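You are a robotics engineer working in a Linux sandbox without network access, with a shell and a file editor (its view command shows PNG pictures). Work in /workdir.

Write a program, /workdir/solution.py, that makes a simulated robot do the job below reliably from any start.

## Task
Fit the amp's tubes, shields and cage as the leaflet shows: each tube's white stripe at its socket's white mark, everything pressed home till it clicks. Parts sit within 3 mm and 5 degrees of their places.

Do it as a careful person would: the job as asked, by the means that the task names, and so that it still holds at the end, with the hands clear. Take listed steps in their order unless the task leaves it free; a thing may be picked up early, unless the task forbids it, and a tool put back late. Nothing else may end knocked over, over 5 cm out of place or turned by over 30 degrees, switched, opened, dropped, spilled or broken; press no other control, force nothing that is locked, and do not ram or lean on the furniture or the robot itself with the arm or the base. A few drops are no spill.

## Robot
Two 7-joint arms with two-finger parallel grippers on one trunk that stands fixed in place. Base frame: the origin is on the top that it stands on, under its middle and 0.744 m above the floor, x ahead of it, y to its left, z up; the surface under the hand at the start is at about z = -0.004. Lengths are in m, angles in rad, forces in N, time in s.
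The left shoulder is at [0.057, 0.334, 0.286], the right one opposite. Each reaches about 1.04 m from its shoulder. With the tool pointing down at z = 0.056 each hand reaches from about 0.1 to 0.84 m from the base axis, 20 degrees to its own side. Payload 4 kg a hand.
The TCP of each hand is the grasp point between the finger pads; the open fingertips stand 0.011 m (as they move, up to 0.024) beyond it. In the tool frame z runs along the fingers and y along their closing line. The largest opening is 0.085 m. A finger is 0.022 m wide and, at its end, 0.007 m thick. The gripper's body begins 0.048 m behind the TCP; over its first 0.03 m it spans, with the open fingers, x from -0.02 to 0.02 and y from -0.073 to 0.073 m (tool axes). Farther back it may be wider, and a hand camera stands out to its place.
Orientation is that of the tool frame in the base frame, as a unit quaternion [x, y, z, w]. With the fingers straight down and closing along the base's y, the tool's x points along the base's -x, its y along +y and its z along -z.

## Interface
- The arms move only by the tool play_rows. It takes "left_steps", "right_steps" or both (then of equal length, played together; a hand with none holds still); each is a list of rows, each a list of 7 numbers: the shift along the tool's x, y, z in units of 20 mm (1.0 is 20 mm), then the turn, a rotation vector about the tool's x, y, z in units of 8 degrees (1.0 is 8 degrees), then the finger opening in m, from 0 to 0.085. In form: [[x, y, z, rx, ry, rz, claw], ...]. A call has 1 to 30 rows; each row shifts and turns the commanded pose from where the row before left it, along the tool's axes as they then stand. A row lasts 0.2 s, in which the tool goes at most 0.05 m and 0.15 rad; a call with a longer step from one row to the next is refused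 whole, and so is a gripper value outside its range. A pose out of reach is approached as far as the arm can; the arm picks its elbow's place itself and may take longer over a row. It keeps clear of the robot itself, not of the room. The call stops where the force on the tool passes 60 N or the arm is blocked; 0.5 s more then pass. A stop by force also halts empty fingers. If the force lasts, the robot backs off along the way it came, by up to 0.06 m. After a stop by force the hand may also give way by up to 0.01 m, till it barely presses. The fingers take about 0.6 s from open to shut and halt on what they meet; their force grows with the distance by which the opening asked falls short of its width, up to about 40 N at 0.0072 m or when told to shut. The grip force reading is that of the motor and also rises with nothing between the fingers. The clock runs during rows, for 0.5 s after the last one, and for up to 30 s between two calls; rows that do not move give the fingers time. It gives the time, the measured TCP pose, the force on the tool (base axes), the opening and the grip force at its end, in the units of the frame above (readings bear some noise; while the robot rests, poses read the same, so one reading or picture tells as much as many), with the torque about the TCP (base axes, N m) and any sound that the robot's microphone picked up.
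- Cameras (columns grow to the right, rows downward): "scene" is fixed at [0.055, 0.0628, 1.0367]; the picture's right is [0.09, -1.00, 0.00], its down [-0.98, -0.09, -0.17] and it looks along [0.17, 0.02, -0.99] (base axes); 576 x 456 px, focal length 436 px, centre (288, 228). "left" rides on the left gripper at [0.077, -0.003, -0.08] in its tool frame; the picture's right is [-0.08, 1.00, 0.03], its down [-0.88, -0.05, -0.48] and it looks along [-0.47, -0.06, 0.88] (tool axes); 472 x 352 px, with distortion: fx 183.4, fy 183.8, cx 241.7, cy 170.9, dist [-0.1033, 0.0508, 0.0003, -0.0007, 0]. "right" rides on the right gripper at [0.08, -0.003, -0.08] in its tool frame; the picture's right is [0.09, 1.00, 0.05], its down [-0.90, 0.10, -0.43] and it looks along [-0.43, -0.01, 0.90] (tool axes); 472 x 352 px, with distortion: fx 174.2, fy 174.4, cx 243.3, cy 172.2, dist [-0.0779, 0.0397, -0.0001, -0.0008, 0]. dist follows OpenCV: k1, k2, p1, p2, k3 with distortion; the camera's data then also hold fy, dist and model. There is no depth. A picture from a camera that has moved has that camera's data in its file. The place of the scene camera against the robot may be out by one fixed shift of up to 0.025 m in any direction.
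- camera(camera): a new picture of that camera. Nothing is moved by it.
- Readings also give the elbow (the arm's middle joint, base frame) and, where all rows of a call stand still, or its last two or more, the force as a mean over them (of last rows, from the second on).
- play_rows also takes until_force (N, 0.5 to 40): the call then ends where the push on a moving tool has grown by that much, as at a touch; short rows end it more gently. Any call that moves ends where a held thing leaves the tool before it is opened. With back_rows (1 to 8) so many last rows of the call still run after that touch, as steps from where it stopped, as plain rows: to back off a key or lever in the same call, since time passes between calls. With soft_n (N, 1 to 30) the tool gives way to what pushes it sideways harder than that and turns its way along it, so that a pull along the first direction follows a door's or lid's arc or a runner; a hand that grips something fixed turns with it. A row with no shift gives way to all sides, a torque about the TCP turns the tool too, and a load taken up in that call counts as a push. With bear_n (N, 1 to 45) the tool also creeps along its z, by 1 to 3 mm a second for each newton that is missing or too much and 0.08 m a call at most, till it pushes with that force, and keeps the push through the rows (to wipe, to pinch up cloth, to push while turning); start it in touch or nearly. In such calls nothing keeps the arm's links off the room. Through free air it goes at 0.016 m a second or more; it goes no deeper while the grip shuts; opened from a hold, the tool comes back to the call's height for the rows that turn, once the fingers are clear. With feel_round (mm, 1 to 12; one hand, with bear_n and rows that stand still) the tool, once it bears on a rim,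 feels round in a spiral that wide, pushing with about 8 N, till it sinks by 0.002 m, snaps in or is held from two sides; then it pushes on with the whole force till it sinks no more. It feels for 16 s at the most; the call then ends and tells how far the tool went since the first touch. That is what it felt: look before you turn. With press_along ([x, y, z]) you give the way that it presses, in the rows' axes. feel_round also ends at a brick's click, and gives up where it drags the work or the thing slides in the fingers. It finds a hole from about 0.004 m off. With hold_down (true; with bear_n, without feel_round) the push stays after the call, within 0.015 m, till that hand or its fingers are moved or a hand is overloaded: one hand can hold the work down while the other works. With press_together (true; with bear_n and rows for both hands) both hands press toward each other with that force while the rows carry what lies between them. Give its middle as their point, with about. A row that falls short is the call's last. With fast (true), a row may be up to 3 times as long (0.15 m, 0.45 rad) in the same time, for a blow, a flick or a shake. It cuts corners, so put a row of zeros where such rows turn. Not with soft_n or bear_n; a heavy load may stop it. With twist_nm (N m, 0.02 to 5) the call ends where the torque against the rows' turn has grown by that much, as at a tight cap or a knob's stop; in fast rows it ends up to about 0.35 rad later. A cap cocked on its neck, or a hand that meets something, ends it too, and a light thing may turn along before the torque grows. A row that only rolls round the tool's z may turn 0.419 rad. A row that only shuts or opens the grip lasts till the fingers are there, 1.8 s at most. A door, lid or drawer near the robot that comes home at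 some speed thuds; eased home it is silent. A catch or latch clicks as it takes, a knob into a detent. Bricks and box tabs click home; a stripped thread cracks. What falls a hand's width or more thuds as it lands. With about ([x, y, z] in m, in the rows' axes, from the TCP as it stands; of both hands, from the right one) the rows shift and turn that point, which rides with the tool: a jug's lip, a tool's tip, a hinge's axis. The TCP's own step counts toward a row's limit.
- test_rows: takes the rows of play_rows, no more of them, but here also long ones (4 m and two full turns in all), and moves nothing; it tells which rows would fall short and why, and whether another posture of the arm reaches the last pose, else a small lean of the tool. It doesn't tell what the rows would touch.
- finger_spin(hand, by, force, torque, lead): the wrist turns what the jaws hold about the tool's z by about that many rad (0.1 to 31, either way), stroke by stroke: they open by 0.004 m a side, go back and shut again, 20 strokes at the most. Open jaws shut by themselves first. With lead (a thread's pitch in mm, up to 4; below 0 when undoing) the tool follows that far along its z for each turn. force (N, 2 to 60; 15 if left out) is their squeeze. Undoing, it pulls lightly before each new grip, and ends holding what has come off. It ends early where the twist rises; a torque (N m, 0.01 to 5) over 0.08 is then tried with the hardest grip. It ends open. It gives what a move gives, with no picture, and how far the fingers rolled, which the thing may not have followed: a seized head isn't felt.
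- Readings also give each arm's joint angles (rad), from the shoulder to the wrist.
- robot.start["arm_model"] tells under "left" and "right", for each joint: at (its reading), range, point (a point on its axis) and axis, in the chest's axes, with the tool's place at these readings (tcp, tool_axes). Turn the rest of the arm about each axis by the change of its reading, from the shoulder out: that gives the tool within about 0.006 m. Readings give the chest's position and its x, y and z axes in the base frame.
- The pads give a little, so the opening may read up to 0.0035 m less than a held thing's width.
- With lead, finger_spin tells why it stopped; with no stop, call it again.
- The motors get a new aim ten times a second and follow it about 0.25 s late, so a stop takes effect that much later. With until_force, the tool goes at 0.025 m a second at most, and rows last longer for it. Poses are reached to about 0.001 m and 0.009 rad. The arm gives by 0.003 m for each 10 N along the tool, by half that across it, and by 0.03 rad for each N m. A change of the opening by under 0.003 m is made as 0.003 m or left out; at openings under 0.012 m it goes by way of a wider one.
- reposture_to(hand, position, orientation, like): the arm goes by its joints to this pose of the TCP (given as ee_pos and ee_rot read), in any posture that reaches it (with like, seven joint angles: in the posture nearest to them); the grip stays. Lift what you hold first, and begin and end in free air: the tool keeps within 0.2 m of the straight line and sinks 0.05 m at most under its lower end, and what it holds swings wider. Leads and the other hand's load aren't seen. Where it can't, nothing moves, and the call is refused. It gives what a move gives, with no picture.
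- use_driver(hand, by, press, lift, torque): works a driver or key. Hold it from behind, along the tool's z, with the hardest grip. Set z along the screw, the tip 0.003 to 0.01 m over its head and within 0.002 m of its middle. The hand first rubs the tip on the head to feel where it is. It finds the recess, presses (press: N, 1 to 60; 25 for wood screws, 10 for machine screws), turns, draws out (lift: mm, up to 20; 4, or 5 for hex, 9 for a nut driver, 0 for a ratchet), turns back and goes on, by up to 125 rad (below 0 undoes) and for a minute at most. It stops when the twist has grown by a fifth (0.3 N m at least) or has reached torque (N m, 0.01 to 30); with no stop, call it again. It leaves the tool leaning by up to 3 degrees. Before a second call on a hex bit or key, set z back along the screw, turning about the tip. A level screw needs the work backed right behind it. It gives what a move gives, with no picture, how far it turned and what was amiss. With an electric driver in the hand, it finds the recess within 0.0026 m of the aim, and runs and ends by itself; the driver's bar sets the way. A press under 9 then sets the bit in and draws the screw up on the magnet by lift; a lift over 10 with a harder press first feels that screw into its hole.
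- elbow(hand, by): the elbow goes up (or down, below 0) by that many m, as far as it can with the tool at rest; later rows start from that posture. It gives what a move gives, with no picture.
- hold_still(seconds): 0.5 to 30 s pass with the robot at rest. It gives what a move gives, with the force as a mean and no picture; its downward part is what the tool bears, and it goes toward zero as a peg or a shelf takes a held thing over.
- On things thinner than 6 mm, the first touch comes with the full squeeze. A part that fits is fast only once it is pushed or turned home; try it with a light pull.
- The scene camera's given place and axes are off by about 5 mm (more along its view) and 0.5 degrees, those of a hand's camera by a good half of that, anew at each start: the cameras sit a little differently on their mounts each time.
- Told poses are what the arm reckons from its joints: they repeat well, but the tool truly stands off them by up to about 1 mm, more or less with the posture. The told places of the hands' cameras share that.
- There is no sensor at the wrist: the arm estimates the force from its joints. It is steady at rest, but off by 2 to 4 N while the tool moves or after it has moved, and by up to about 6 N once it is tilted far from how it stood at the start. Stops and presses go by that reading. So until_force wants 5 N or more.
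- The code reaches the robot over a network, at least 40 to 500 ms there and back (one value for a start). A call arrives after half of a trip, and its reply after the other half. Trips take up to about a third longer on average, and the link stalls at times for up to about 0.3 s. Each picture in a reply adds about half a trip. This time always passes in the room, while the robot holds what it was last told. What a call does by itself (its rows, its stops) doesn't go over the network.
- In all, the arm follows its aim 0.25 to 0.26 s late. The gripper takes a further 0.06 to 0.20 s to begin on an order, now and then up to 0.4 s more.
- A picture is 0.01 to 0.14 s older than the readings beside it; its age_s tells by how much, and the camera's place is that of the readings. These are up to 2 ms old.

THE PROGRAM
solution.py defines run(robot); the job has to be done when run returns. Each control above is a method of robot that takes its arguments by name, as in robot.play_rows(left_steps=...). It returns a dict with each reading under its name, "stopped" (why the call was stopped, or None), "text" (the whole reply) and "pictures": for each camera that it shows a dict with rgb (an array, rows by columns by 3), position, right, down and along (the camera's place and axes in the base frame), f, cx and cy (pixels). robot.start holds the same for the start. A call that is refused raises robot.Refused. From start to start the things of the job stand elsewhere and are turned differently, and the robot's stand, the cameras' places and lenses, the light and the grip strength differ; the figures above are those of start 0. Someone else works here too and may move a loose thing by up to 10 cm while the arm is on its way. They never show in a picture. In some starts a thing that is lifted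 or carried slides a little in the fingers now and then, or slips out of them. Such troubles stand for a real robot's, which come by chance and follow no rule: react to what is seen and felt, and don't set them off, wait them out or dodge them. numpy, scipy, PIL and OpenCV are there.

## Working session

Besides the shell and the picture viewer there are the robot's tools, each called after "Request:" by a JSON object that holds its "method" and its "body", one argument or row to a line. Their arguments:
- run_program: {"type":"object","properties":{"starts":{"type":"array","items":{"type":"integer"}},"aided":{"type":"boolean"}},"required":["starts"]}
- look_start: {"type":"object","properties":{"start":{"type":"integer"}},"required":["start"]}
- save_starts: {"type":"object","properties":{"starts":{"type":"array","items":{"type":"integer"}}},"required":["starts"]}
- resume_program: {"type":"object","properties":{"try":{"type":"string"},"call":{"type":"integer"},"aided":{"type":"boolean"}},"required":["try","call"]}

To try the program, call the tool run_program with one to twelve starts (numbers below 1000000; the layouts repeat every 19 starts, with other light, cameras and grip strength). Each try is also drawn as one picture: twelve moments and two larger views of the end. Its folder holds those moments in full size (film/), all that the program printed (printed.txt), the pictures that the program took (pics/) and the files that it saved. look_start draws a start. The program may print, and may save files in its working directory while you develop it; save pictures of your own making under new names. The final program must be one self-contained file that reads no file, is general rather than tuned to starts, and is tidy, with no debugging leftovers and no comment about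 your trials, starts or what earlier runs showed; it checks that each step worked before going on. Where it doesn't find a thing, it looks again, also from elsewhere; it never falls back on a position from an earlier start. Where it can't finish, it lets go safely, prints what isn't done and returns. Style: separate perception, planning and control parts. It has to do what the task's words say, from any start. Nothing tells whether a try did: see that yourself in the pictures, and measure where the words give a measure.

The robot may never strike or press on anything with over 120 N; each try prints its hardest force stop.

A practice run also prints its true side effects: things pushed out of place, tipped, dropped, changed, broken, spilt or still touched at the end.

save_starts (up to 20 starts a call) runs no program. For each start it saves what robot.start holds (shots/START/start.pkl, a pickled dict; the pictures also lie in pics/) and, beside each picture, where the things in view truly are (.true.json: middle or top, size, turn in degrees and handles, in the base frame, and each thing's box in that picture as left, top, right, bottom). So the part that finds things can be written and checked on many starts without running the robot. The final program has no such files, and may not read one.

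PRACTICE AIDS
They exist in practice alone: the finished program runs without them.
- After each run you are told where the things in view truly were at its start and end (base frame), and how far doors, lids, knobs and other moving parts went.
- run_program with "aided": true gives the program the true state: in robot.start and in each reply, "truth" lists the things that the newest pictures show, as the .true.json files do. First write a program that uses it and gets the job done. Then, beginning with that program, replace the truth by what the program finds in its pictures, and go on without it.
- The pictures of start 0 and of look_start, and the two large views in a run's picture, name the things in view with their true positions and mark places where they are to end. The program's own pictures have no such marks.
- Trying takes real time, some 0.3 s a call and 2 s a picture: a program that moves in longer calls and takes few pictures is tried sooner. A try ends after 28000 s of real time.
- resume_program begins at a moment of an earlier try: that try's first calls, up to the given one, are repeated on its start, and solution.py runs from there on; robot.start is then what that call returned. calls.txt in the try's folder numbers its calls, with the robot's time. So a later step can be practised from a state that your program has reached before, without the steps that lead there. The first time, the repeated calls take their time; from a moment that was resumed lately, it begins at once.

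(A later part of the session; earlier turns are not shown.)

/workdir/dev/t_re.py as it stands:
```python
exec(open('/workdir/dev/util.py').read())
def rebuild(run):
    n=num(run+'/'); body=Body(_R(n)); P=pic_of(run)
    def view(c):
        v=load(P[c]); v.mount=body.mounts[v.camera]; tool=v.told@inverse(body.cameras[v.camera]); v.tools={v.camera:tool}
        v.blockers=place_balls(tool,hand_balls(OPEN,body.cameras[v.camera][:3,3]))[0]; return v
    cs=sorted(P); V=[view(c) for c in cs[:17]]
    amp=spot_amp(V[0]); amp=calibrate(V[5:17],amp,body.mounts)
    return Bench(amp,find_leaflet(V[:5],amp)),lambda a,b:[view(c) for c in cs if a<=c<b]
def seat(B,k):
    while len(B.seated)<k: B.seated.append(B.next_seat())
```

```bash
cd /workdir && cat src/q_shove.py
```

```text
# ======================================================================================
# Planning: making room to grasp a part
# ======================================================================================

HOLDER_LEEWAY = (0.038, np.radians(21))
STAGES = np.linspace(0, 1, 9)


@dataclass
class Shove:
    """A slide of a part, or else of the holder, over the bench.

    By one of the holds a hand is to "grip" the thing, to "press" on it or to "push" its side.
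    """
    part: Part
    means: str
    holds: list
    motions: np.ndarray
    cost: float
    grasp: Grasp = None


def straddling_holds(part):
    """Fingertips that bear on a lying round part from above, one on each flank."""
    down = axes_from(part.axis, -EZ)[:, 0]
    for height, roll, pitch in grid((0.016, 0.026, 0.038, 0.05, 0.06), 0.2 * np.arange(-3, 4), 0.3 * np.arange(-3, 4)):
        across = turn(part.axis * roll) @ down
        tips = part.point(EZ * height) - across * (0.75 * part.radius + 0.011 * abs(np.sin(pitch)))
        forward, opening = np.cos(pitch) * across + np.sin(pitch) * part.axis, 1.3 * part.radius
        for tool in jaws_at(tips, forward, np.cross(across, part.axis), opening):
            yield Grasp(tool, opening, opening, 3 * abs(roll) + 2 * abs(pitch) + 20 * abs(height - 0.038))


def pressing_holds(cage):
    """Spread fingertips that bear on the flat cage from above."""
    for angle, pitch in grid(angles_to(180, 30), (0, 0.35, -0.35)):
        tips, closing = cage.middle + EZ * (cage.radius + 0.011 * abs(np.sin(pitch))), heading(angle)
        for tool in jaws_at(tips, turn(closing * pitch) @ -EZ, closing, 0.08):
            yield Grasp(tool, 0.08, 0.08, abs(pitch))


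def pushing_holds(cage, ahead):
    """Spread fingers behind the flat cage."""
    closing, depth = np.cross(EZ, ahead), np.abs(ahead @ cage.frame[:3, :3]) @ cage.solid().half
    for pitch in (0, 0.3, 0.6):
        forward = np.sin(pitch) * ahead - np.cos(pitch) * EZ
        for tool in jaws_at(cage.middle - (depth + 0.018) * ahead, forward, closing, 0.07):
            yield Grasp(tool, 0.07, 0.07, abs(pitch - 0.2))


def gripping_holds(part):
    """Shallow grips on the upper end of a part that stands on end, or of the cage on its narrow side."""
    width, is_round = 2 * part.radius, part.kind is not CAGE
    for closing in heading(angles_to(180, 20)) if is_round else [part.frame[:3, 0]]:
        for aside, pitch, depth in grid([0] if is_round else (0, 0.04, -0.04), np.linspace(-1, 1, 7), (0.012, 0.006)):
            forward = turn(closing * pitch) @ -EZ
            tips = part.middle + aside * np.cross(EZ, closing) + (part.half_height - depth) * EZ + 0.008 * forward
            for tool in jaws_at(tips, forward, closing, width):
                yield Grasp(tool, width + 0.014, width, 15 * abs(aside) + abs(pitch) + 50 * (0.012 - depth))


def holder_grasps(holder, scale):
    width = 2 * scale * HOLDER[1, 1]
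    for along, pitch in grid(np.linspace(-0.1, 0.1, 11), (0, 0.3, -0.3, 0.55, -0.55)):
        for tool in jaws_at(scale * np.array([along, 0, 0.013]), turn(EY * pitch) @ -EZ, EY, width):
            yield Grasp(holder @ tool, width + 0.016, width, 6 * abs(along) + abs(pitch))


def straight_ways(lengths, degrees, along):
    """Ways in stages (x, y, angle) to all sides, each with a steady turn."""
    ways = grid(lengths, np.arctan2(along[1], along[0]) + angles_to(360, 22.5), np.radians(degrees))
    ends = np.unique((ways[:, :1] * heading(ways[:, 1]) + ways[:, 2:] * EZ).round(6), axis=0)
    return ends[ends.any(1), None] * STAGES[:, None]


def curved_ways(ahead):
    """Ways in stages that start out in one direction and turn as they bend."""
    lengths, bends = grid(np.arange(0.02, 0.2, 0.02), (1e-4, 3.5, -3.5, 7, -7)).T[..., None, None]
    angles = lengths * bends * STAGES[:, None]
    return (np.sin(angles) * ahead + (1 - np.cos(angles)) * np.cross(EZ, ahead)) / bends + angles * EZ


def free_slides(balls, centre, ways, solids):
    """Those of the ways about a centre that run the balls into nothing: the motions of each, and its cost."""
    if not len(ways):
        return []
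    motions = np.tile(np.eye(4), ways.shape[:2] + (1, 1))
    motions[..., :3, :3] = turn(ways.reshape(-1, 3) * EZ).reshape(ways.shape + (3,))
    motions[..., :3, 3] = ways * [1, 1, 0] + centre - motions[..., :3, :3] @ centre
    placed = place_balls(motions, balls)
    free = np.ones(len(ways), bool)
    for solid in solids:
        gaps = gap_to_solids(placed, [solid], 0.01).reshape(ways.shape[:2])
        free &= gaps.min(1) >= min(gaps[0, 0] - 0.0005, 0.006)
    ends = ways[free, -1]
    return zip(motions[free, 1:], 0.8 + 20 * np.hypot(*ends.T[:2]) + np.abs(ends[:, 2]))


def rim_balls(solid):
    """Small balls along a box's edges."""
    points = carry(solid.frame, np.vstack([box_outline(sign * np.ones(3), -solid.half, solid.half, 0.04)
                                           for sign in (1, -1)]).reshape(-1, 3))
    return np.unique(np.column_stack([points, np.full(len(points), 0.001)]).round(5), axis=0)


def part_shoves(part, stances, solids):
    """The shoves that a part has room for. Fingertips may skid on the flat cage, so that is rather pushed."""
    degrees = range(-120, 121, 30) if part.kind is CAGE else range(-60, 61, 30) if part.is_lying else [0]
    ways = straight_ways((0, 0.015, 0.03, 0.05, 0.08, 0.12, 0.17), degrees, part.frame[:3, 2 * part.is_lying])
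    if part.kind is CAGE and abs(part.frame[2, 0]) > 0.7:
        sides = heading(np.arctan2(part.axis[1], part.axis[0]) + angles_to(360, 90))
        options = [("push", list(pushing_holds(part, ahead)), curved_ways(ahead), 0.8) for ahead in sides]
        options += [("press", list(pressing_holds(part)), ways, 3.5)]
    elif part.kind is not CAGE and part.is_lying:
        options = [("press", list(straddling_holds(part)), ways, 0.8)]
    else:
        options = [("grip", list(gripping_holds(part)), ways, 0.8)]
    balls = rim_balls(part.solid()) if part.kind is CAGE else part_balls(part) - [0, 0, 0, 0.002]
    for means, holds, ways, trouble in options:
        x, y, _ = (part.middle + ways[:, -1]).T
        in_reach = (x > min(0.12, part.middle[0] - 0.001)) & (np.abs(y) < max(0.42, abs(part.middle[1]) + 0.001))
        if plan_grasp(holds, stances, solids):
            for motions, cost in free_slides(balls, part.middle, ways[in_reach], solids):
                yield Shove(part, means, holds, motions, cost + trouble)


def holder_shoves(bench, part, so_far):
    if bench.holder is None or bench.holder_solids()[0].distance(part.middle) > 0.1:
        return
    ways = straight_ways((0, 0.018, 0.036), range(-20, 21, 10), bench.holder[:3, 0])
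    total = ways[:, -1] + so_far
    ways = ways[(np.hypot(*total.T[:2]) < HOLDER_LEEWAY[0]) & (np.abs(total[:, 2]) < HOLDER_LEEWAY[1])]
    rest = replace(bench, holder=None, loose=[part for part in bench.loose if not bench.in_holder(part)])
    outline = block(bench.holder, *bench.amp.scale * (HOLDER_PAD + [(0, 0, 0.008), (0, 0, 0.012)]))
    holds = list(holder_grasps(bench.holder, bench.amp.scale))
    for motions, cost in free_slides(rim_balls(outline), bench.holder[:3, 3], ways, room(rest, 0) + rest.solids()):
        yield Shove(None, "grip", holds, motions, cost)


def plan_shove(part, bench, stances, holder_shift):
    """The first step of the least sliding of the holder and of the part that makes it easy to grasp."""
    def is_feasible(shove):
        if shove.part is None:
            others = room(bench, 0) + replace(bench, holder=None).solids()
            shove.grasp = plan_grasp(shove.holds, stances, others, shove.motions, 0.002)
        else:
            shove.grasp = plan_grasp(shove.holds, stances, solids, shove.motions)
        return shove.grasp is not None

    easy = [grasp.moved(inverse(part.frame)) for grasp in grasps_of(part)
            if grasp.cost < 1.7 and grasp.opening > grasp.width + 0.015]
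    easy = list({tuple(grasp.tool[:3, :3].round(2).ravel()): grasp
                 for grasp in sorted(easy, key=lambda grasp: -grasp.cost)}.values())
    is_loose = part.is_lying or not (bench.in_holder(part) or bench.amp.is_under(part.middle))
    queue = [[]] + [[shove] for shove in holder_shoves(bench, part, holder_shift)]
    for _ in range(2500):
        if not queue:
            break
        shoves = queue.pop(np.argmin([sum(shove.cost for shove in shoves) for shoves in queue]))
        after = bench.with_holder_moved(shoves[0].motions[-1]) if shoves and shoves[0].part is None else bench
        moved = after.loose[bench.loose.index(part)]
        solids = room(after, 0) + after.solids(moved)
        if shoves and shoves[-1].part is not None:
            moved = moved.moved(shoves[-1].motions[-1])
        elif is_loose and not (shoves and part.kind is CAGE):
            queue += [shoves + [shove] for shove in part_shoves(moved, stances, solids)]
        then = shoves and plan_grasp([grasp.moved(moved.frame) for grasp in easy], stances, solids, least=0.0025)
        if then and then.cost < 2.9 and all(map(is_feasible, shoves)):
            DEBUG["shoves"] = shoves, _  # DEV
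            return shoves[0]
    return None
```

```bash
cd /workdir && cat src/r_body.py
```

```text
# ======================================================================================
# Control: the robot
# ======================================================================================

class Setback(Exception):
    """A step did not work; the caller may look again and repeat it."""


class NoWay(Setback):
    """An arm finds no way to a pose. It has met nothing."""


class Body:
    """The robot's readings and its basic moves."""

    def __init__(self, robot):
        self.robot, self.readings = robot, dict(robot.start)
        chest = pose(self.readings["chest position"], np.array(self.readings["chest axes"]).T)
        self.arms = {hand: Arm(self.readings["arm_model"][hand], chest) for hand in HANDS}
        self.cameras = {hand: inverse(self.tool(hand)) @ View(self.readings["pictures"][hand], hand).told
                        for hand in HANDS}
        self.mounts = {camera: np.zeros(6) for camera in HANDS + ("scene",)}
        self.aims = {hand: self.tool(hand) for hand in HANDS}
        self.openings = {hand: OPEN for hand in HANDS}
        self.loads = {hand: NO_BALLS for hand in HANDS}
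        self.trails = {hand: () for hand in HANDS}
        self.has_clicked = False
        self.attempt = 0

    def variation(self, size):
        """A level shift that is new at each repeated attempt, so that things are seen from elsewhere."""
        return size * min(self.attempt, 1) * heading(2.4 * self.attempt)

    def choose(self, plans):
        """The best of the plans, or at a repeated attempt one of the next best; None if there are none."""
        return ([None] + list(islice(plans, self.attempt % 4 + 1)))[-1]

    def tool(self, hand):
        return pose(self.readings[hand + "_ee_pos"], Rotation.from_quat(self.readings[hand + "_ee_rot"]).as_matrix())

    def posture(self, hand):
        return np.array(self.readings[hand + "_joint angles"])

    def width(self, hand):
        return float(np.clip(self.readings[hand + "_width"], 0, OPEN))

    def force(self, hand):
        return np.array(self.readings[hand + "_ft_force"])

    def stance(self, hand):
        return Stance(self.arms[hand], self.cameras[hand], self.posture(hand), self.width(hand), self.loads[hand],
                      self.trails[hand], self.attempt)

    def stances(self, hands):
        return {hand: self.stance(hand) for hand in hands}

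    def mover(self, hand, solids, partner_balls=None):
        return Mover(self.stance(hand), self.stance(other(hand)), solids, partner_balls)

    def _take_in(self, reply):
        self.readings.update(reply)
        self.has_clicked |= "snap" in str(reply.get("heard"))
        return reply["stopped"]

    def picture(self, camera):
        data = self.robot.camera(camera=camera)["pictures"][camera]
        view = View(data, camera, self.mounts[camera])
        view.tools = {hand: self.tool(hand) for hand in HANDS}
        view.blockers = np.vstack([replace(self.stance(hand), load=NO_BALLS).balls() for hand in HANDS])
        return view

    def play(self, hand, aims, **options):
        """Leads the tool through the poses, one a row. Tells why it stopped early, if it did."""
        for first in range(0, len(aims), 30):
            rows, before = [], self.aims[hand]
            for aim in aims[first:first + 30]:
                step, before = inverse(before) @ aim, aim
                rows.append([*(step[:3, 3] / 0.02).tolist(), *(np.degrees(rotvec(step[:3, :3])) / 8).tolist(),
                             float(self.openings[hand])])
            try:
                stopped = self._take_in(self.robot.play_rows(**{hand + "_steps": rows}, **options))
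            except self.robot.Refused as refusal:
                raise Setback(f"the {hand} arm refused a move: {refusal}") from None
            self.aims[hand] = self.tool(hand) if stopped else before
            if stopped:
                return stopped
        return None

    def glide(self, hand, target, step=0.025, swing=0.12, **options):
        return self.play(hand, interpolate(self.aims[hand], target, step, swing), **options)

    def shift(self, hand, way, step=0.025):
        return self.glide(hand, pose(way) @ self.aims[hand], step)

    def back_off(self, hand):
        return self.glide(hand, self.aims[hand] @ pose(EZ * -0.065), 0.012)

    def grip(self, hand, opening):
        self.openings[hand] = float(np.clip(opening, 0, OPEN))
        self.play(hand, [self.aims[hand]] * 2)
        return self.width(hand)

    def travel(self, hand, tool, posture, solids):
        """Goes by the joints to a tool pose along a clear route."""
        route = self.mover(hand, solids).route(posture)
        if route is None:
            raise NoWay(f"there is no clear route for the {hand} arm")
        for like in route[:-1]:
            self.swing(hand, like)
        self.swing(hand, route[-1], tool)

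    def roll(self, hand, tool, posture, angle):
        """Turns the last joint by an angle from a posture, and fetches the elbow back if it has wandered."""
        aim = tool @ spin(self.arms[hand].signs[6] * angle)
        note("roll", q=self.posture(hand), drift=np.abs(self.posture(hand) - posture)[:6].max(), lev=self.arms[hand].leverage(self.posture(hand))[0])  # DEV
        if np.abs(self.posture(hand) - posture)[:6].max() > 0.5:
            self.swing(hand, np.append(posture[:6], posture[6] + angle), aim)
        elif stopped := self.glide(hand, aim, swing=0.25):
            raise Setback(f"the {hand} hand was stopped as it turned: {stopped}")

    def swing(self, hand, like, aim=None, halvings=3):
        """One straight move of the joints; in halves where the arm won't take it whole."""
        aim = self.arms[hand].forward(like)[2][0] if aim is None else aim
        self.trails[hand] = (self.posture(hand), *self.trails[hand][:12])
        try:
            stopped = self._take_in(self.robot.reposture_to(
                hand=hand, position=aim[:3, 3].tolist(), like=like.tolist(),
                orientation=Rotation.from_matrix(aim[:3, :3]).as_quat().tolist()))
        except self.robot.Refused as refusal:
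            note("refused", hand=hand, a=self.posture(hand), b=like, text=str(refusal)[:40])  # DEV
            if not halvings:
                raise NoWay(f"the {hand} arm refused a move: {refusal}") from None
            self.swing(hand, (self.posture(hand) + like) / 2, None, halvings - 1)
            self.swing(hand, like, aim, halvings - 1)
            return
        self.aims[hand] = self.tool(hand) if stopped else aim
        if stopped:
            raise Setback(f"the {hand} arm was stopped: {stopped}")
        if np.abs(self.posture(hand) - like).max() > 0.6:
            note("flipped", hand=hand, a=self.trails[hand][0], b=like, got=self.posture(hand))  # DEV
            raise NoWay(f"the {hand} arm took another posture than planned")
```

```bash
cd /workdir && sed -n 1,113p src/t_hands.py; sed -n 180,400p src/t_hands.py
```

```text
# ======================================================================================
# Control: handling the parts
# ======================================================================================

EASY_GRASP, FIRM = 2.5, 22
SLIDE, SAFE_ROLL = 0.001, np.radians(4.5)
SPOTS = np.vstack([np.zeros(3), 0.0012 * heading(angles_to(360, 60)),
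                   np.zeros(3), 0.0023 * heading(angles_to(360, 36))])


class Handler:
    """Picks, passes and seats one part at a time.

    `held` is given in the tool frame of `hand`, and `as_grasped` is how that hand meant to take it.
    `sight` is that hand's view of it when it was last measured.
    `has_slid` tells if it slid since it was inspected. After `patience` more setbacks it is put down and taken anew.
    """

    def __init__(self, body, scout):
        self.body, self.scout = body, scout
        self.hand = self.held = self.as_grasped = self.sight = None
        self.has_slid, self.patience = False, 0
        self.holder_shift, self.tried = np.zeros(3), []

    def hold(self, hand, part):
        if hand != self.hand:
            self.as_grasped, self.sight, self.patience = part, None, 5 if hand and is_top_hold(part) else 3
        self.hand, self.held = hand, part
        self.body.loads = {name: part_balls(part) if name == hand else NO_BALLS for name in HANDS}

    def let_go(self, play):
        """Opens the holding hand a little and draws it back along its fingers."""
        body, hand = self.body, self.hand
        body.grip(hand, body.width(hand) + play)
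        self.hold(None, None)
        body.back_off(hand)

    def reach_in(self, hand, grasp):
        """Moves the open jaws from the approach round a thing and shuts them; backs out if that fails."""
        body = self.body
        stopped = (body.glide(hand, grasp.approach)
                   or body.glide(hand, grasp.tool @ pose(EZ * -0.05))
                   or body.glide(hand, grasp.tool, 0.004, until_force=9))
        short = -(inverse(grasp.tool) @ body.tool(hand))[2, 3]
        note("reach", hand=hand, stopped=stopped, short=short, force=body.force(hand))  # DEV
        if not stopped or short < 0.005:
            width = body.grip(hand, 0)
            note("shut", hand=hand, width=width, expected=grasp.width, force=body.force(hand))  # DEV
            if max(grasp.width - 0.0045, EMPTY) < width < grasp.width + 0.004:
                return
        body.grip(hand, grasp.opening)
        body.glide(hand, grasp.approach, 0.012)
        raise Setback(f"the {hand} hand did not get its grip")

    # ---- from the bench

    def grasp_for(self, part):
        return plan_grasp(shunning(grasps_of(part), self.tried), self.body.stances(hands_for(part.middle)),
                          self.scout.solids(part, 0))

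    def go_to(self, grasp):
        self.scout.park(other(grasp.hand))
        self.body.grip(grasp.hand, grasp.opening)
        self.scout.travel(grasp.hand, grasp.approach, grasp.posture)

    def pick(self, kind):
        """Lifts the handiest loose part of a kind, after making room round it if need be."""
        body, scout = self.body, self.scout
        choices = {part: self.grasp_for(part) for part in scout.bench.loose if part.kind is kind}
        if not choices:
            raise Setback(f"no {kind.name} is in sight")
        part = min(choices, key=lambda p: (choices[p].cost if choices[p] else 9) - 3 * p.score)
        for shoves in range(5):
            scout.examine(part)
            grasp = self.grasp_for(part)
            note("grasp", grasp=grasp, cost=grasp and grasp.cost, bench=scout.bench, part=part)  # DEV
            if grasp is not None and grasp.cost < EASY_GRASP + 0.4 * shoves:
                break
            shove = plan_shove(part, scout.bench, body.stances(hands_for(part.middle)), self.holder_shift)
            if shove is None:
                break
            self.shove(shove)
            grasp = None
        if grasp is None:
            raise Setback(f"there is no room to grasp the {kind.name}")
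        self.tried.append(grasp)
        self.go_to(grasp)
        scout.confirm(part, grasp.hand)
        self.reach_in(grasp.hand, grasp)
        scout.bench.loose.remove(part)
        self.hold(grasp.hand, part.moved(inverse(body.aims[grasp.hand])))
        if stopped := body.glide(grasp.hand, pose(EZ * scout.bench.headroom(part)) @ grasp.tool, 0.012):
            raise Setback(f"lifting the {kind.name} was stopped: {stopped}")

    def take_hold(self, shove):
        """Sets a hand to the thing that it is to slide."""
        body, grasp, hand = self.body, shove.grasp, shove.grasp.hand
        self.go_to(grasp)
        if shove.part is not None:
            self.scout.confirm(shove.part, hand)
        if shove.means == "grip":
            return self.reach_in(hand, grasp)
        if shove.means == "push":
            is_amiss = body.glide(hand, grasp.tool, 0.004, until_force=8)
        else:
            body.glide(hand, pose(EZ * 0.022) @ grasp.tool, 0.012)
            is_amiss = not body.glide(hand, pose(EZ * -0.012) @ grasp.tool, 0.002, until_force=6)
            body.shift(hand, EZ * -0.003)
        note("touch", amiss=is_amiss, height=body.tool(hand)[2, 3] - grasp.tool[2, 3], force=body.force(hand))  # DEV
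        if is_amiss:
            body.back_off(hand)
            raise Setback(f"the fingertips missed their place at the {shove.part.kind.name}")

        scout.park(giver)

    def regrip(self):
        """Takes the held tube anew, by its flats, while the other hand holds it."""
        self.hand_over()
        self.hand_over()
        self.inspect()

    def refit_held(self, views, least=SEEN_HELD):
        """Measures anew how the part is held. Gives the views in the holding hand's frame."""
        raw = views  # DEV
        before, views = self.held, [view.seen_from(self.hand) for view in views]
        found = find_held(before, views)
        note("offer" if least == SEEN_HELD else "turned", hand=self.hand, part=self.held, found=found, views=raw, score=found.score, shift=found.middle - self.held.middle, both=DEBUG["held"])  # DEV
        if found.score < least:
            raise Setback(f"the {found.kind.name} is not seen in the hand")
        self.hold(self.hand, found)
        if found.axis @ before.axis < 0.9:
            raise Setback(f"the {found.kind.name} has swung round in the fingers")
        note("ends", value=top_evidence(found, views), both=DEBUG["ends"]) if found.kind is SHIELD else None  # DEV
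        if found.kind is SHIELD and top_evidence(found, views) < -0.15:
            self.patience = 0
            raise Setback("the shield is held by the wrong end")
        return views

    def show(self):
        """Turns the held part before the other hand's camera. Gives the holding hand's view, and the other's views."""
        body, scout, hand, watcher = self.body, self.scout, self.hand, other(self.hand)
        kind = self.held.kind
        scout.park(watcher)
        body.grip(watcher, OPEN)
        showing = body.choose(plan_showings(self.held, body.stance(hand), body.stance(watcher), scout.solids(),
                                            scout.bench.amp.bench))
        if showing is None:
            raise Setback(f"there is no room to look at the {kind.name}")
        (tool, posture), viewpoint = showing
        scout.travel(hand, tool, posture)
        scout.travel(watcher, *viewpoint)
        sight, views = body.picture(hand).seen_from(hand), []
        for angle in angles_to(360, 40 if kind.is_tube else 60):
            body.roll(hand, tool, posture, -np.copysign(angle, posture[6]))
            views.append(body.picture(watcher))
        return sight, views

    def inspect(self):
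        """Measures how the part is held. Tells if it can be trusted to keep its turn between the pads."""
        hand, kind = self.hand, self.held.kind
        sight, views = self.show()
        views = self.refit_held(views, FOUND)
        stripe = stripe_angle(self.held, [steadied(self.held, view) for view in views]) if kind.is_tube else 0.0
        note("inspect", hand=hand, part=self.held, foot=self.held.frame[:3, 3], axis=self.held.axis, stripe=stripe, ev=DEBUG.get("stripe"))  # DEV
        if stripe is None:
            raise Setback(f"the stripe of the {kind.name} is not seen")
        found = fit_part(self.held, [slide(EZ * 0.004)], views + [sight] * 2, (), (1.0, 0.5, 0.25)).spun(stripe)
        may_roll = off_flats(found) if kind.is_tube else 0.0
        note("flats", off=np.degrees(may_roll), stripes=DEBUG.get("stripes")) if kind.is_tube else None  # DEV
        self.hold(hand, found.spun(np.clip(may_roll, -SAFE_ROLL, SAFE_ROLL) / 2))
        self.sight, self.has_slid = sight, False
        self.scout.park(other(hand))
        return abs(may_roll) < SAFE_ROLL

    def slid(self, view):
        slid = slid_by(self.held, self.sight, view.seen_from(self.hand))  # DEV
        note("hold", part=self.held, hand=self.hand, views=[view], slid=slid, match=DEBUG["slid"].max())  # DEV
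        return slid_by(self.held, self.sight, view.seen_from(self.hand))

    def check_hold(self):
        """Makes sure that the part is still held as it was measured."""
        if abs(self.slid(self.body.picture(self.hand))) > SLIDE or self.body.width(self.hand) < self.held.radius:
            self.has_slid = True
            raise Setback(f"the {self.held.kind.name} has slid in the fingers")

    # ---- onto the amp

    def hover(self, seat):
        """Brings the held part over its seat. Gives the tool pose that seats it."""
        body, scout, hand, kind = self.body, self.scout, self.hand, seat.kind
        turns = angles_to(360, {SHIELD: 30, CAGE: 180}.get(kind, 360))
        rise = max(scout.bench.headroom(seat), 0.09)
        placing = plan_placing(self.held, [seat.frame @ spin(angle) for angle in turns], rise,
                               body.mover(hand, scout.solids()))
        if placing is None:
            raise Setback(f"the {hand} arm can't reach the seat of the {kind.name}")
        tool, posture = placing
        scout.travel(hand, pose(EZ * rise) @ tool, posture)
        return tool

    def line_up(self, tool):
        """Has the other hand's camera look once more at a part that hangs above a tool pose. Gives the pose put right.

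        The earlier measure is the finer one, and stands unless the part has slid since.
        """
        body, bench, hand, before = self.body, self.scout.bench, self.hand, self.held
        rise, goal = pose(EZ * (body.aims[hand][2, 3] - tool[2, 3])), tool @ before.frame
        views = self.scout.look_at_load(other(hand), before.moved(body.tool(hand)), body.stance(hand).sweep_to(tool))
        own = body.picture(hand)
        self.has_slid |= self.sight is None or abs(self.slid(own)) > SLIDE
        raw, was = views + [own], self.has_slid  # DEV
        self.sight = self.refit_held(views + [own], FOUND)[-1]
        self.has_slid |= len(views) > 0 and np.linalg.norm(self.held.frame[:2, 3] - before.frame[:2, 3]) > 0.003
        note("lineup", hand=hand, part=before, found=self.held, views=raw, count=len(views), slid=(was, self.has_slid), foot=self.held.frame[:3, 3] - before.frame[:3, 3], tilt=np.degrees(self.held.axis - before.axis)[:2], score=self.held.score, offset=socket_offset(own, bench.amp, len(bench.seated)), goal=Part(before.kind, 1, goal), bench=bench)  # DEV
        if not self.has_slid:
            self.hold(hand, before)
            goal = pose(socket_offset(own, bench.amp, len(bench.seated))) @ goal
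        tool = goal @ inverse(self.held.frame)
        body.glide(hand, rise @ tool)
        body.has_clicked = False
        return tool

    def insert(self, seat):
        """Lowers the held part onto its seat, presses it home and lets go."""
        body, scout, hand, kind = self.body, self.scout, self.hand, seat.kind
        tool = self.line_up(self.hover(seat))
        above, held = body.aims[hand], self.held
        try:
            body.glide(hand, pose(EZ * 0.018) @ tool, 0.005, until_force=7)
            self.check_hold()
            if (tool := self.lower(tool)) is None:
                self.check_hold()
                scout.is_amp_in_doubt = True
                raise Setback(f"the {kind.name} does not go onto its seat")
            force = self.press(hand, tool[2, 3] - 0.0025, 44)
            if not body.has_clicked:
                height = body.tool(hand)[2, 3] - tool[2, 3] - self.slid(body.picture(hand))
                if force < 10 or height > kind.lead_in + 0.002:
                    scout.is_amp_in_doubt = True
                    raise Setback(f"the {kind.name} has missed its seat")
        except Setback:
            if not body.has_clicked:
                body.glide(hand, above, 0.01)
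                raise
        regrasp = Grasp(body.aims[hand], body.width(hand) + 0.009, body.width(hand))
        self.let_go(0.009)
        if not body.has_clicked:
            self.press_top(hand, seat)
        if not body.has_clicked:
            body.grip(hand, regrasp.opening)
            self.reach_in(hand, regrasp)
            self.hold(hand, held)
            body.glide(hand, above, 0.01)
            raise Setback(f"the {kind.name} did not click home")
        scout.bench.seated.append(seat)
        scout.has_part_fallen = False

    def lower(self, tool):
        """Feels the way down to a tool pose, trying spots round it. Gives the pose where the part went in, or None.

        If no spot lies clearly deeper than the rest, the part may have slipped in from all of them.
        """
        def sink(spot):
            rise = body.aims[hand][2, 3] - tool[2, 3]
            body.glide(hand, pose(spot + EZ * rise) @ tool)
            body.glide(hand, pose(spot - EZ * 0.002) @ tool, 0.003, until_force=7)
            note("lower", spot=spot, height=body.tool(hand)[2, 3] - tool[2, 3], force=body.force(hand), click=body.has_clicked)  # DEV
            return body.tool(hand)[2, 3] - tool[2, 3]

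        body, hand, heights = self.body, self.hand, []
        limit, utmost = self.held.kind.lead_in + np.array([0, 0.0022])
        for spot in SPOTS:
            heights.append(sink(spot))
            if body.has_clicked or heights[-1] < limit:
                return pose(spot) @ tool
            if heights[-1] > 0.025:
                self.patience -= 2
                return None
            limit = np.clip(heights[-1] - 0.0025, limit, utmost)
            body.glide(hand, pose(spot + EZ * (heights[-1] + 0.004)) @ tool)
        spot = SPOTS[np.argmin(heights + 0.3 * np.linalg.norm(SPOTS, axis=1))]
        return pose(spot) @ tool if sink(spot) < utmost or body.has_clicked else None

    def press(self, hand, lowest, hardest):
        """Pushes down harder step by step, giving way sideways, until something has clicked and stands firm.

        Then eases off to a light push, and gives the hardest one.
        """
        body, pushes = self.body, []
        while len(pushes) < 16:
            force = body.force(hand)
            pushes.append(force[2])
            note("push", force=force, click=body.has_clicked, over=body.tool(hand)[2, 3] - lowest)  # DEV
            if force[2] > (FIRM if body.has_clicked else hardest) or body.tool(hand)[2, 3] < lowest:
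                break
            body.shift(hand, 0.00012 * force * [1, 1, 0] - 0.002 * EZ)
        note("pressed", pushes=np.round(pushes), click=body.has_clicked, force=force, over=body.tool(hand)[2, 3] - lowest)  # DEV
        body.shift(hand, EZ * max(body.tool(hand)[2, 3] - body.aims[hand][2, 3] - 0.002, 0))
        return max(pushes)

    def press_top(self, hand, seat):
        """Presses a part that stands loose on its seat with the fingertips, which can't slip on it."""
        body = self.body
        opening = 2 * seat.kind.top_radius * seat.scale - 0.021
        top = seat.point(EZ * seat.kind.length) + EZ * fingertip(opening)
        tool = pose(top, axes_from(-EZ, body.tool(hand)[:3, 0]))
        body.grip(hand, opening)
        body.glide(hand, pose(EZ * 0.02) @ tool)
        if body.glide(hand, pose(EZ * -0.008) @ tool, 0.003, until_force=7):
            self.press(hand, top[2] - 0.006, 48)
        body.back_off(hand)

    def put_down(self):
        """Sets the held part, if there is one, down where there is room."""
        body, scout, hand = self.body, self.scout, self.hand
        if hand is None:
            return
        scout.park(other(hand))
        place = body.choose(plan_put_downs(self.held, scout.bench, body.stance(hand), body.stance(other(hand))))
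        if place is None:
            raise Setback(f"there is no room to put the {self.held.kind.name} down")
        tool, posture = place
        note("putdown", hand=hand, at=self.held.moved(tool).middle)  # DEV
        scout.travel(hand, pose(EZ * 0.07) @ tool, posture)
        if not scout.bench.in_holder(self.held.moved(tool)):
            body.glide(hand, pose(EZ * -0.008) @ tool, 0.003, until_force=6)
        else:
            self.stand_in_holder(tool)
        scout.bench.loose.append(self.held.moved(tool))
        self.let_go(0.014)
        body.grip(hand, OPEN)

    def stand_in_holder(self, tool):
        """Lowers the held tube until its pins are in the hole; on the hole's rim it would topple."""
```

```bash
cd /workdir && cat src/u_job.py; cat dev/extra_drop.py; cat dev/mk.sh; ls dev
```

```text
# ======================================================================================
# The job
# ======================================================================================

class Job:
    """Takes the leaflet's steps in order, and repeats what does not work."""

    def __init__(self, robot):
        self.body = Body(robot)
        self.scout = Scout(self.body)
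        self.handler = Handler(self.body, self.scout)
        self.steps = list(STEPS)

    def persist(self, action, tries):
        """Repeats an action until it goes through. Tells if it did."""
        for attempt in range(tries):
            self.body.attempt = attempt
            checkpoint(self)  # DEV
            try:
                action()
                return True
            except Setback as setback:
                print(f"Setback: {setback}.")
                note("setback", text=str(setback))  # DEV
                self.handler.recover()
        return False

    def fit_next(self):
        """Carries the next step on from wherever it stands."""
        scout, handler, bench = self.scout, self.handler, self.scout.bench
        if handler.held is not None and handler.patience <= 0:
            handler.patience = 3
            handler.put_down()
        if handler.held is None:
            if not scout.is_surveyed:
                scout.survey()
            handler.pick(bench.next_seat().kind)
        if not is_top_hold(handler.held):
            handler.hand_over()
        if scout.is_amp_in_doubt:
            scout.park(handler.hand)
            scout.look_at_seat(other(handler.hand), bench.next_seat())
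            handler.sight = None
        if handler.sight is None and not handler.inspect() and self.body.attempt < 6:
            handler.regrip()
        handler.insert(bench.next_seat())

    def verify(self):
        """Looks whether the part that clicked last sits as it should."""
        scout, bench = self.scout, self.scout.bench
        seat = bench.seated[-1]
        self.clear_hands()
        views = scout.look_at_seat(hands_for(seat.middle)[self.body.attempt % 2], seat)
        found = fit_part(seat, [slide(0.003 * way) for way in (EX, EY)], views, bench.screens(seat))
        stripe = stripe_angle(found, views[:2], bench.screens(seat)) if seat.kind.is_tube else 0.0
        note("verify", part=seat, found=found, views=views, bench=bench, score=found.score, shift=found.middle - seat.middle, stripe=stripe and np.degrees(stripe), followed=DEBUG["amp"])  # DEV
        if found.score < FOUND / 2 or np.linalg.norm(found.middle - seat.middle) > 0.003:
            raise Setback(f"the {seat.kind.name} is not seen on its seat")
        if stripe is None or abs(stripe) > np.radians(5):
            raise Setback(f"the stripe of the {seat.kind.name} is not seen at its mark")

    def clear_hands(self):
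        for hand in HANDS:
            self.scout.park(hand)
            if hand != self.handler.hand:
                self.body.grip(hand, OPEN)

    def work(self):
        is_ready, doubtful = self.persist(self.scout.find_amp, 4), []
        while is_ready and self.steps and self.persist(self.fit_next, 24):
            kind, _ = self.steps.pop(0)
            if not self.persist(self.verify, 3):
                doubtful.append(kind.name)
        self.persist(self.handler.put_down, 4)
        self.persist(self.clear_hands, 3)
        if doubtful:
            print("Clicked, but not seen to sit right:", ", ".join(doubtful))
        if self.steps:
            print("Not fitted:", ", ".join(kind.name for kind, _ in self.steps))
        else:
            print("All parts have clicked home.")


def run(robot):
    Job(robot).work()
def work(j):
    R=np.random.default_rng(int(abs(j.body.cameras['left'][0,3])*1e7))
    j.persist(j.scout.find_amp,4); H=j.handler; left=[99]; twins=[]
    _sw=sol.Body.swing; _gf=sol.Handler.grasp_for
    def drop():
        kind=H.held.kind; sol.note('DROP',kind=kind.name,at=H.held.moved(j.body.tool(H.hand)).middle)
        if not any(k is kind for k,_ in twins): twins.extend((kind,p.middle) for p in j.scout.bench.loose if p.kind is kind)
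        j.body.grip(H.hand,sol.OPEN); j.body.back_off(H.hand); raise StopIteration
    def swing(b,hand,*a,**k):
        _sw(b,hand,*a,**k)
        if hand==H.hand:
            left[0]-=1
            if left[0]<=0 and H.held.moved(b.tool(hand)).middle[2]<0.26: drop()
    sol.Body.swing=swing
    sol.Handler.grasp_for=lambda h,p:None if any(k is p.kind and np.linalg.norm(m-p.middle)<.02 for k,m in twins) else _gf(h,p)
    sol.Handler.line_up=lambda h,t:drop()
    S,C,P,Q=sol.SHIELD,sol.CAGE,sol.PREAMP,sol.POWER
    for kind in [C,C,C,S,S,S,S]:
        sol.STEPS.sort(key=lambda s:s[0] is not kind); left[0]=R.choice([1,1,2,2,3,4])
        try: j.persist(j.fit_next,8); print('GAVE UP',kind.name)
        except StopIteration: print('dropped',kind.name); left[0]=99; H.recover()
sol.Job.work=work
#!/bin/bash
# dev build: dev/sol.py = all sources; solution.py = harness. optional arg: checkpoint to resume from
cd /workdir; for f in src/*.py; do cat $f; echo; echo; done > dev/sol.py; python3 -m py_compile dev/sol.py
if [ -n "$1" ]; then sed "s|^RESUME=None|RESUME='/workdir/$1'|" dev/harness.py > solution.py; else cp dev/harness.py solution.py; fi
__pycache__
bench_0.pkl
bench_1.pkl
bench_10.pkl
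bench_105.pkl
bench_11.pkl
bench_12.pkl
bench_13.pkl
bench_14.pkl
bench_15.pkl
bench_16.pkl
bench_17.pkl
bench_18.pkl
bench_2.pkl
bench_20.pkl
bench_22.pkl
bench_28.pkl
bench_3.pkl
bench_4.pkl
bench_5.pkl
bench_6.pkl
bench_7.pkl
bench_8.pkl
bench_9.pkl
cal.pkl
dir.pkl
dir2.pkl
e1.py
e2.py
e3.py
ends2.pkl
exp_base.py
extra_drop.py
extra_x.py
final.py
final_033.py
final_038.py
final_041.py
fit.txt
fits.pkl
flats.pkl
harness.py
leafs.pkl
lg.sh
m1.py
m10.py
m11.py
m12.py
m13.py
m14.py
m15.py
m16.py
m17.py
m2.py
m3.py
m4.py
m5.py
m6.py
m7.py
m8.py
m9.py
mk.sh
mkbench.py
mont.py
names.py
pics.py
plans.pkl
refs.pkl
rep.py
s1.py
s2.py
s3.py
s4.py
s5.py
seq.py
sheet.py
sol.py
stripes.pkl
sur.pkl
surveys.py
t_arm.py
t_cal.py
t_dir.py
t_dir2.py
t_empty.py
t_ends.py
t_ends2.py
t_ends3.py
t_ex.py
t_ex2.py
t_ex3.py
t_fall.py
t_fit.py
t_flip.py
t_follow.py
t_hover.py
t_hv.py
t_job_old.py
t_leaf.py
t_leaf2.py
t_lean.py
t_load.py
t_load2.py
t_meet.py
t_offer.py
t_pick.py
t_put.py
t_rate.py
t_re.py
t_ref.py
t_show.py
t_sight.py
t_sing.py
t_slide.py
t_spot.py
t_stand.py
t_stripe.py
t_stripe2.py
t_stripe3.py
t_stripe4.py
t_stripe5.py
t_sur.py
t_watch.py
t_yaw.py
util.py
x105.py
x105b.py
x_shove.py
yaw.pkl
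```

```bash
cd /workdir && ls runs | tail -15; cat dev/x105.py | head -40; cat dev/x_shove.py; cat dev/harness.py; cat dev/extra_x.py; sed -n 400,470p src/t_hands.py
```

```text
040_start86
040_start87
040_start90
041_start100
041_start101
041_start102
041_start103
041_start104
041_start105
041_start94
041_start95
041_start96
041_start97
041_start98
041_start99
exec(open('/workdir/dev/t_re.py').read())
B,V=rebuild('041_start105'); seat(B,1)
v=V(241,300); B.locate_holder(v); B.survey(v,False)
print([(p.kind.name,round(p.score,2),p.middle) for p in B.loose])
p=[p for p in B.loose if p.kind is PREAMP][0]; f=refine(p,V(300,311),B.screens(p)); p.frame=f.frame; B.refit_near(p,V(300,311))
print(f.score,f.middle,f.axis, carry(inverse(B.amp.frame),f.middle),B.amp.frame[:3,:3].T@f.axis,B.amp.scale)
pickle.dump(B,open('/workdir/dev/bench_105.pkl','wb'))
save('a',schem(B))
import numpy as np
from scipy.spatial.transform import Rotation as R
def run(robot):
    def cage():
        t=[x for x in robot.camera(camera='right')['truth'] if 'cage' in x['name']] or [x for x in robot.start['truth'] if 'cage' in x['name']]
        return np.array(t[0]['centre']),t[0]['yaw']
    out=[]
    def trial(name,pts,w=0.07,extra=0.003):
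        c,y=cage()
        robot.play_rows(right_steps=[[0]*6+[w]]*2)
        q=(R.from_euler('z',-90,degrees=True)*R.from_quat([0,1,0,0])).as_quat().tolist()
        robot.reposture_to(hand='right',position=[c[0],c[1],0.25],orientation=q)
        robot.reposture_to(hand='right',position=[c[0],c[1],c[2]+0.06],orientation=q)
        robot.play_rows(right_steps=[[0,0,.1,0,0,0,w]]*16,until_force=6)
        r=robot.play_rows(right_steps=[[0,0,extra/.02,0,0,0,w]])
        rows=[];b=np.zeros(3)
        for p in pts:
            d=R.from_euler('z',-b[2]).apply([p[0]-b[0],p[1]-b[1],0])
            rows.append([d[0]/.02,d[1]/.02,0,0,0,np.degrees(p[2]-b[2])/8,w]); b=p
        for i in range(0,len(rows),30): r=robot.play_rows(right_steps=[list(map(float,x)) for x in rows[i:i+30]],until_force=22)
        robot.play_rows(right_steps=[[0,0,-.3,0,0,0,w]]*3+[[0,0,-1.5,0,0,0,w]]*3)
        c2,y2=cage()
        out.append(f"{name}: {1000*np.linalg.norm(c2-c):.0f}mm {(y2-y+180)%360-180:.0f}deg F{r['right_ft_force']}")
    a=np.radians(30)
    trial('twist',[(0,0,a*s) for s in np.linspace(0,1,12)[1:]])
    def stir(n,rad,a,k=6): return [(rad*np.cos(2*np.pi*i/k),rad*np.sin(2*np.pi*i/k),a*i/n) for i in range(n)]+[(0,0,a)]
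    trial('stir24',stir(24,0.005,-a),0.08)
    trial('stir48',stir(48,0.005,a),0.08)
    trial('drag',[(0,0.04*s,0) for s in np.linspace(0,-1,11)[1:]])
    print(' | '.join(out))
import os; os.environ["OMP_NUM_THREADS"]=os.environ["OPENBLAS_NUM_THREADS"]="1"
import sys, pickle, time, copy, importlib.util, shutil, glob
shutil.copy('/workdir/dev/sol.py','sol_copy.py')
spec=importlib.util.spec_from_file_location('sol','sol_copy.py'); sol=importlib.util.module_from_spec(spec); sys.modules['sol']=sol; spec.loader.exec_module(sol)
import numpy as np, cv2
cv2.setNumThreads(1)
np.set_printoptions(precision=4,suppress=True,linewidth=250)
sol.View.__getstate__=lambda s:{k:v for k,v in s.__dict__.items() if k not in('tone','robot_range')}
sol.Kind.__reduce__=lambda k:{'preamp tube':'PREAMP','power tube':'POWER','rectifier':'RECTIFIER','shield':'SHIELD','cage':'CAGE'}[k.name]
RESUME=None
#EXTRA
class Spy:
    def __init__(s,r): s.r=r; s.n=0; s.start=r.start; s.Refused=r.Refused; s.t=0; s.truth=None
    def __getattr__(s,name):
        f=getattr(s.r,name)
        def call(**k):
            out=f(**k); s.n+=1; s.t=out.get('t',s.t)
            if out.get('truth'): s.truth=out['truth']
            if out.get('heard') or (out.get('stopped') and 'until_force' not in k): sol.note('event',call=name,heard=out.get('heard'),stopped=out.get('stopped'),L=out.get('left_ee_pos'),R=out.get('right_ee_pos'))
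            return out
        return call
def run(robot):
    spy=Spy(robot); log=open('log.txt','w'); count=[0]; t0=time.time(); os.makedirs('n',exist_ok=True)
    def short(v):
        if isinstance(v,float): return f'{v:.4g}'
        if isinstance(v,(list,tuple)): return '('+' '.join(map(short,v))+')'
        return str(v)
    def note(tag,**k):
        count[0]+=1
        big=('views','bench','part','found','screens','amp','leaflet','grasp','wanted','seat_part','mounts')
        s=' '.join(f'{a}={short(b)}' for a,b in k.items() if not isinstance(b,(sol.Part,sol.Bench)) and (a not in big or a=='found'))
        if spy.truth and 'views' in k and 'part' in k:
            key=k['part'].kind.name.split()[0]; k['truth']=spy.truth
            s+=' TRUTH '+str([(t['centre'],t['yaw'],t['tilt']) for t in spy.truth if key in t['name'] or (tag=='verify' and 'chassis' in t['name'])])
        log.write(f"{count[0]} c{spy.n} t{spy.t:.0f} cpu{time.process_time():.0f} r{time.time()-t0:.0f} {tag} {k['part'].kind.name if 'part' in k else ''} {s}\n"); log.flush()
        if 'views' in k or 'bench' in k: pickle.dump(k,open(f'n/{count[0]:03d}_{tag}.pkl','wb'))
    def checkpoint(job):
        job.body.robot=None; job.body.readings.pop('pictures',None); pickle.dump(job,open(f'n/ck_{spy.n}.pkl','wb')); job.body.robot=spy; note('checkpoint')
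    sol.note,sol.checkpoint=note,checkpoint
    if RESUME:
        job=pickle.load(open(RESUME,'rb')); job.body.robot=spy; spy.n=int(RESUME.split('_')[-1][:-4]); sol.Scout.find_amp=lambda s:None
        for a in job.body.arms.values(): a.low[5]=0.2
    else: job=sol.Job(spy)
    job.work()
def work(j):
    R=np.random.default_rng(int(abs(j.body.cameras['left'][0,3])*1e7))
    j.persist(j.scout.find_amp,4); H=j.handler; fake=[0]
    _in=sol.Handler.inspect; _pd=sol.plan_put_downs
    def inspect(h):
        if fake[0]:
            a=fake[0]; fake[0]=0; h.hold(h.hand,h.held.moved(sol.expm(sol.pivot(sol.PADS,sol.EY*np.radians(a))))); raise sol.Setback(f'fake swing {a}')
        return _in(h)
    def stop(*a): raise StopIteration
    sol.Handler.inspect=inspect; sol.Handler.insert=stop
    sol.plan_put_downs=lambda held,*a:(o for o in _pd(held,*a) if 0.1<abs(held.moved(o[0]).axis[2])<0.95)
    for kind in [sol.SHIELD,sol.SHIELD,sol.PREAMP]:
        sol.STEPS.sort(key=lambda s:s[0] is not kind); fake[0]=R.choice([180,180,170,50,-50] if kind is sol.SHIELD else [50,-50])
        try: j.persist(j.fit_next,8); print('GAVE UP',kind.name)
        except StopIteration: print('got',kind.name); j.persist(H.put_down,3) if H.held is not None else None; H.recover()
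sol.Job.work=work
        """Lowers the held tube until its pins are in the hole; on the hole's rim it would topple."""
        body, hand = self.body, self.hand
        tool, above = self.line_up(tool), body.aims[hand]
        if self.lower(tool) is None:
            body.glide(hand, above, 0.01)
            raise Setback(f"the {self.held.kind.name} does not go into the holder")

    def recover(self):
        """After a setback: finds out if the part is still held, and opens the hands that are empty."""
        body = self.body
        self.patience -= 1
        if self.hand is not None and body.grip(self.hand, 0) < EMPTY:
            print(f"The {self.held.kind.name} has slipped out of the {self.hand} hand.")
            self.hold(None, None)
            self.scout.has_part_fallen = True
        if self.hand is None:
            self.scout.is_surveyed = False
        for hand in HANDS:
            if hand != self.hand:
                with suppress(Setback):
                    self.scout.park(hand)
                    body.grip(hand, OPEN)
```

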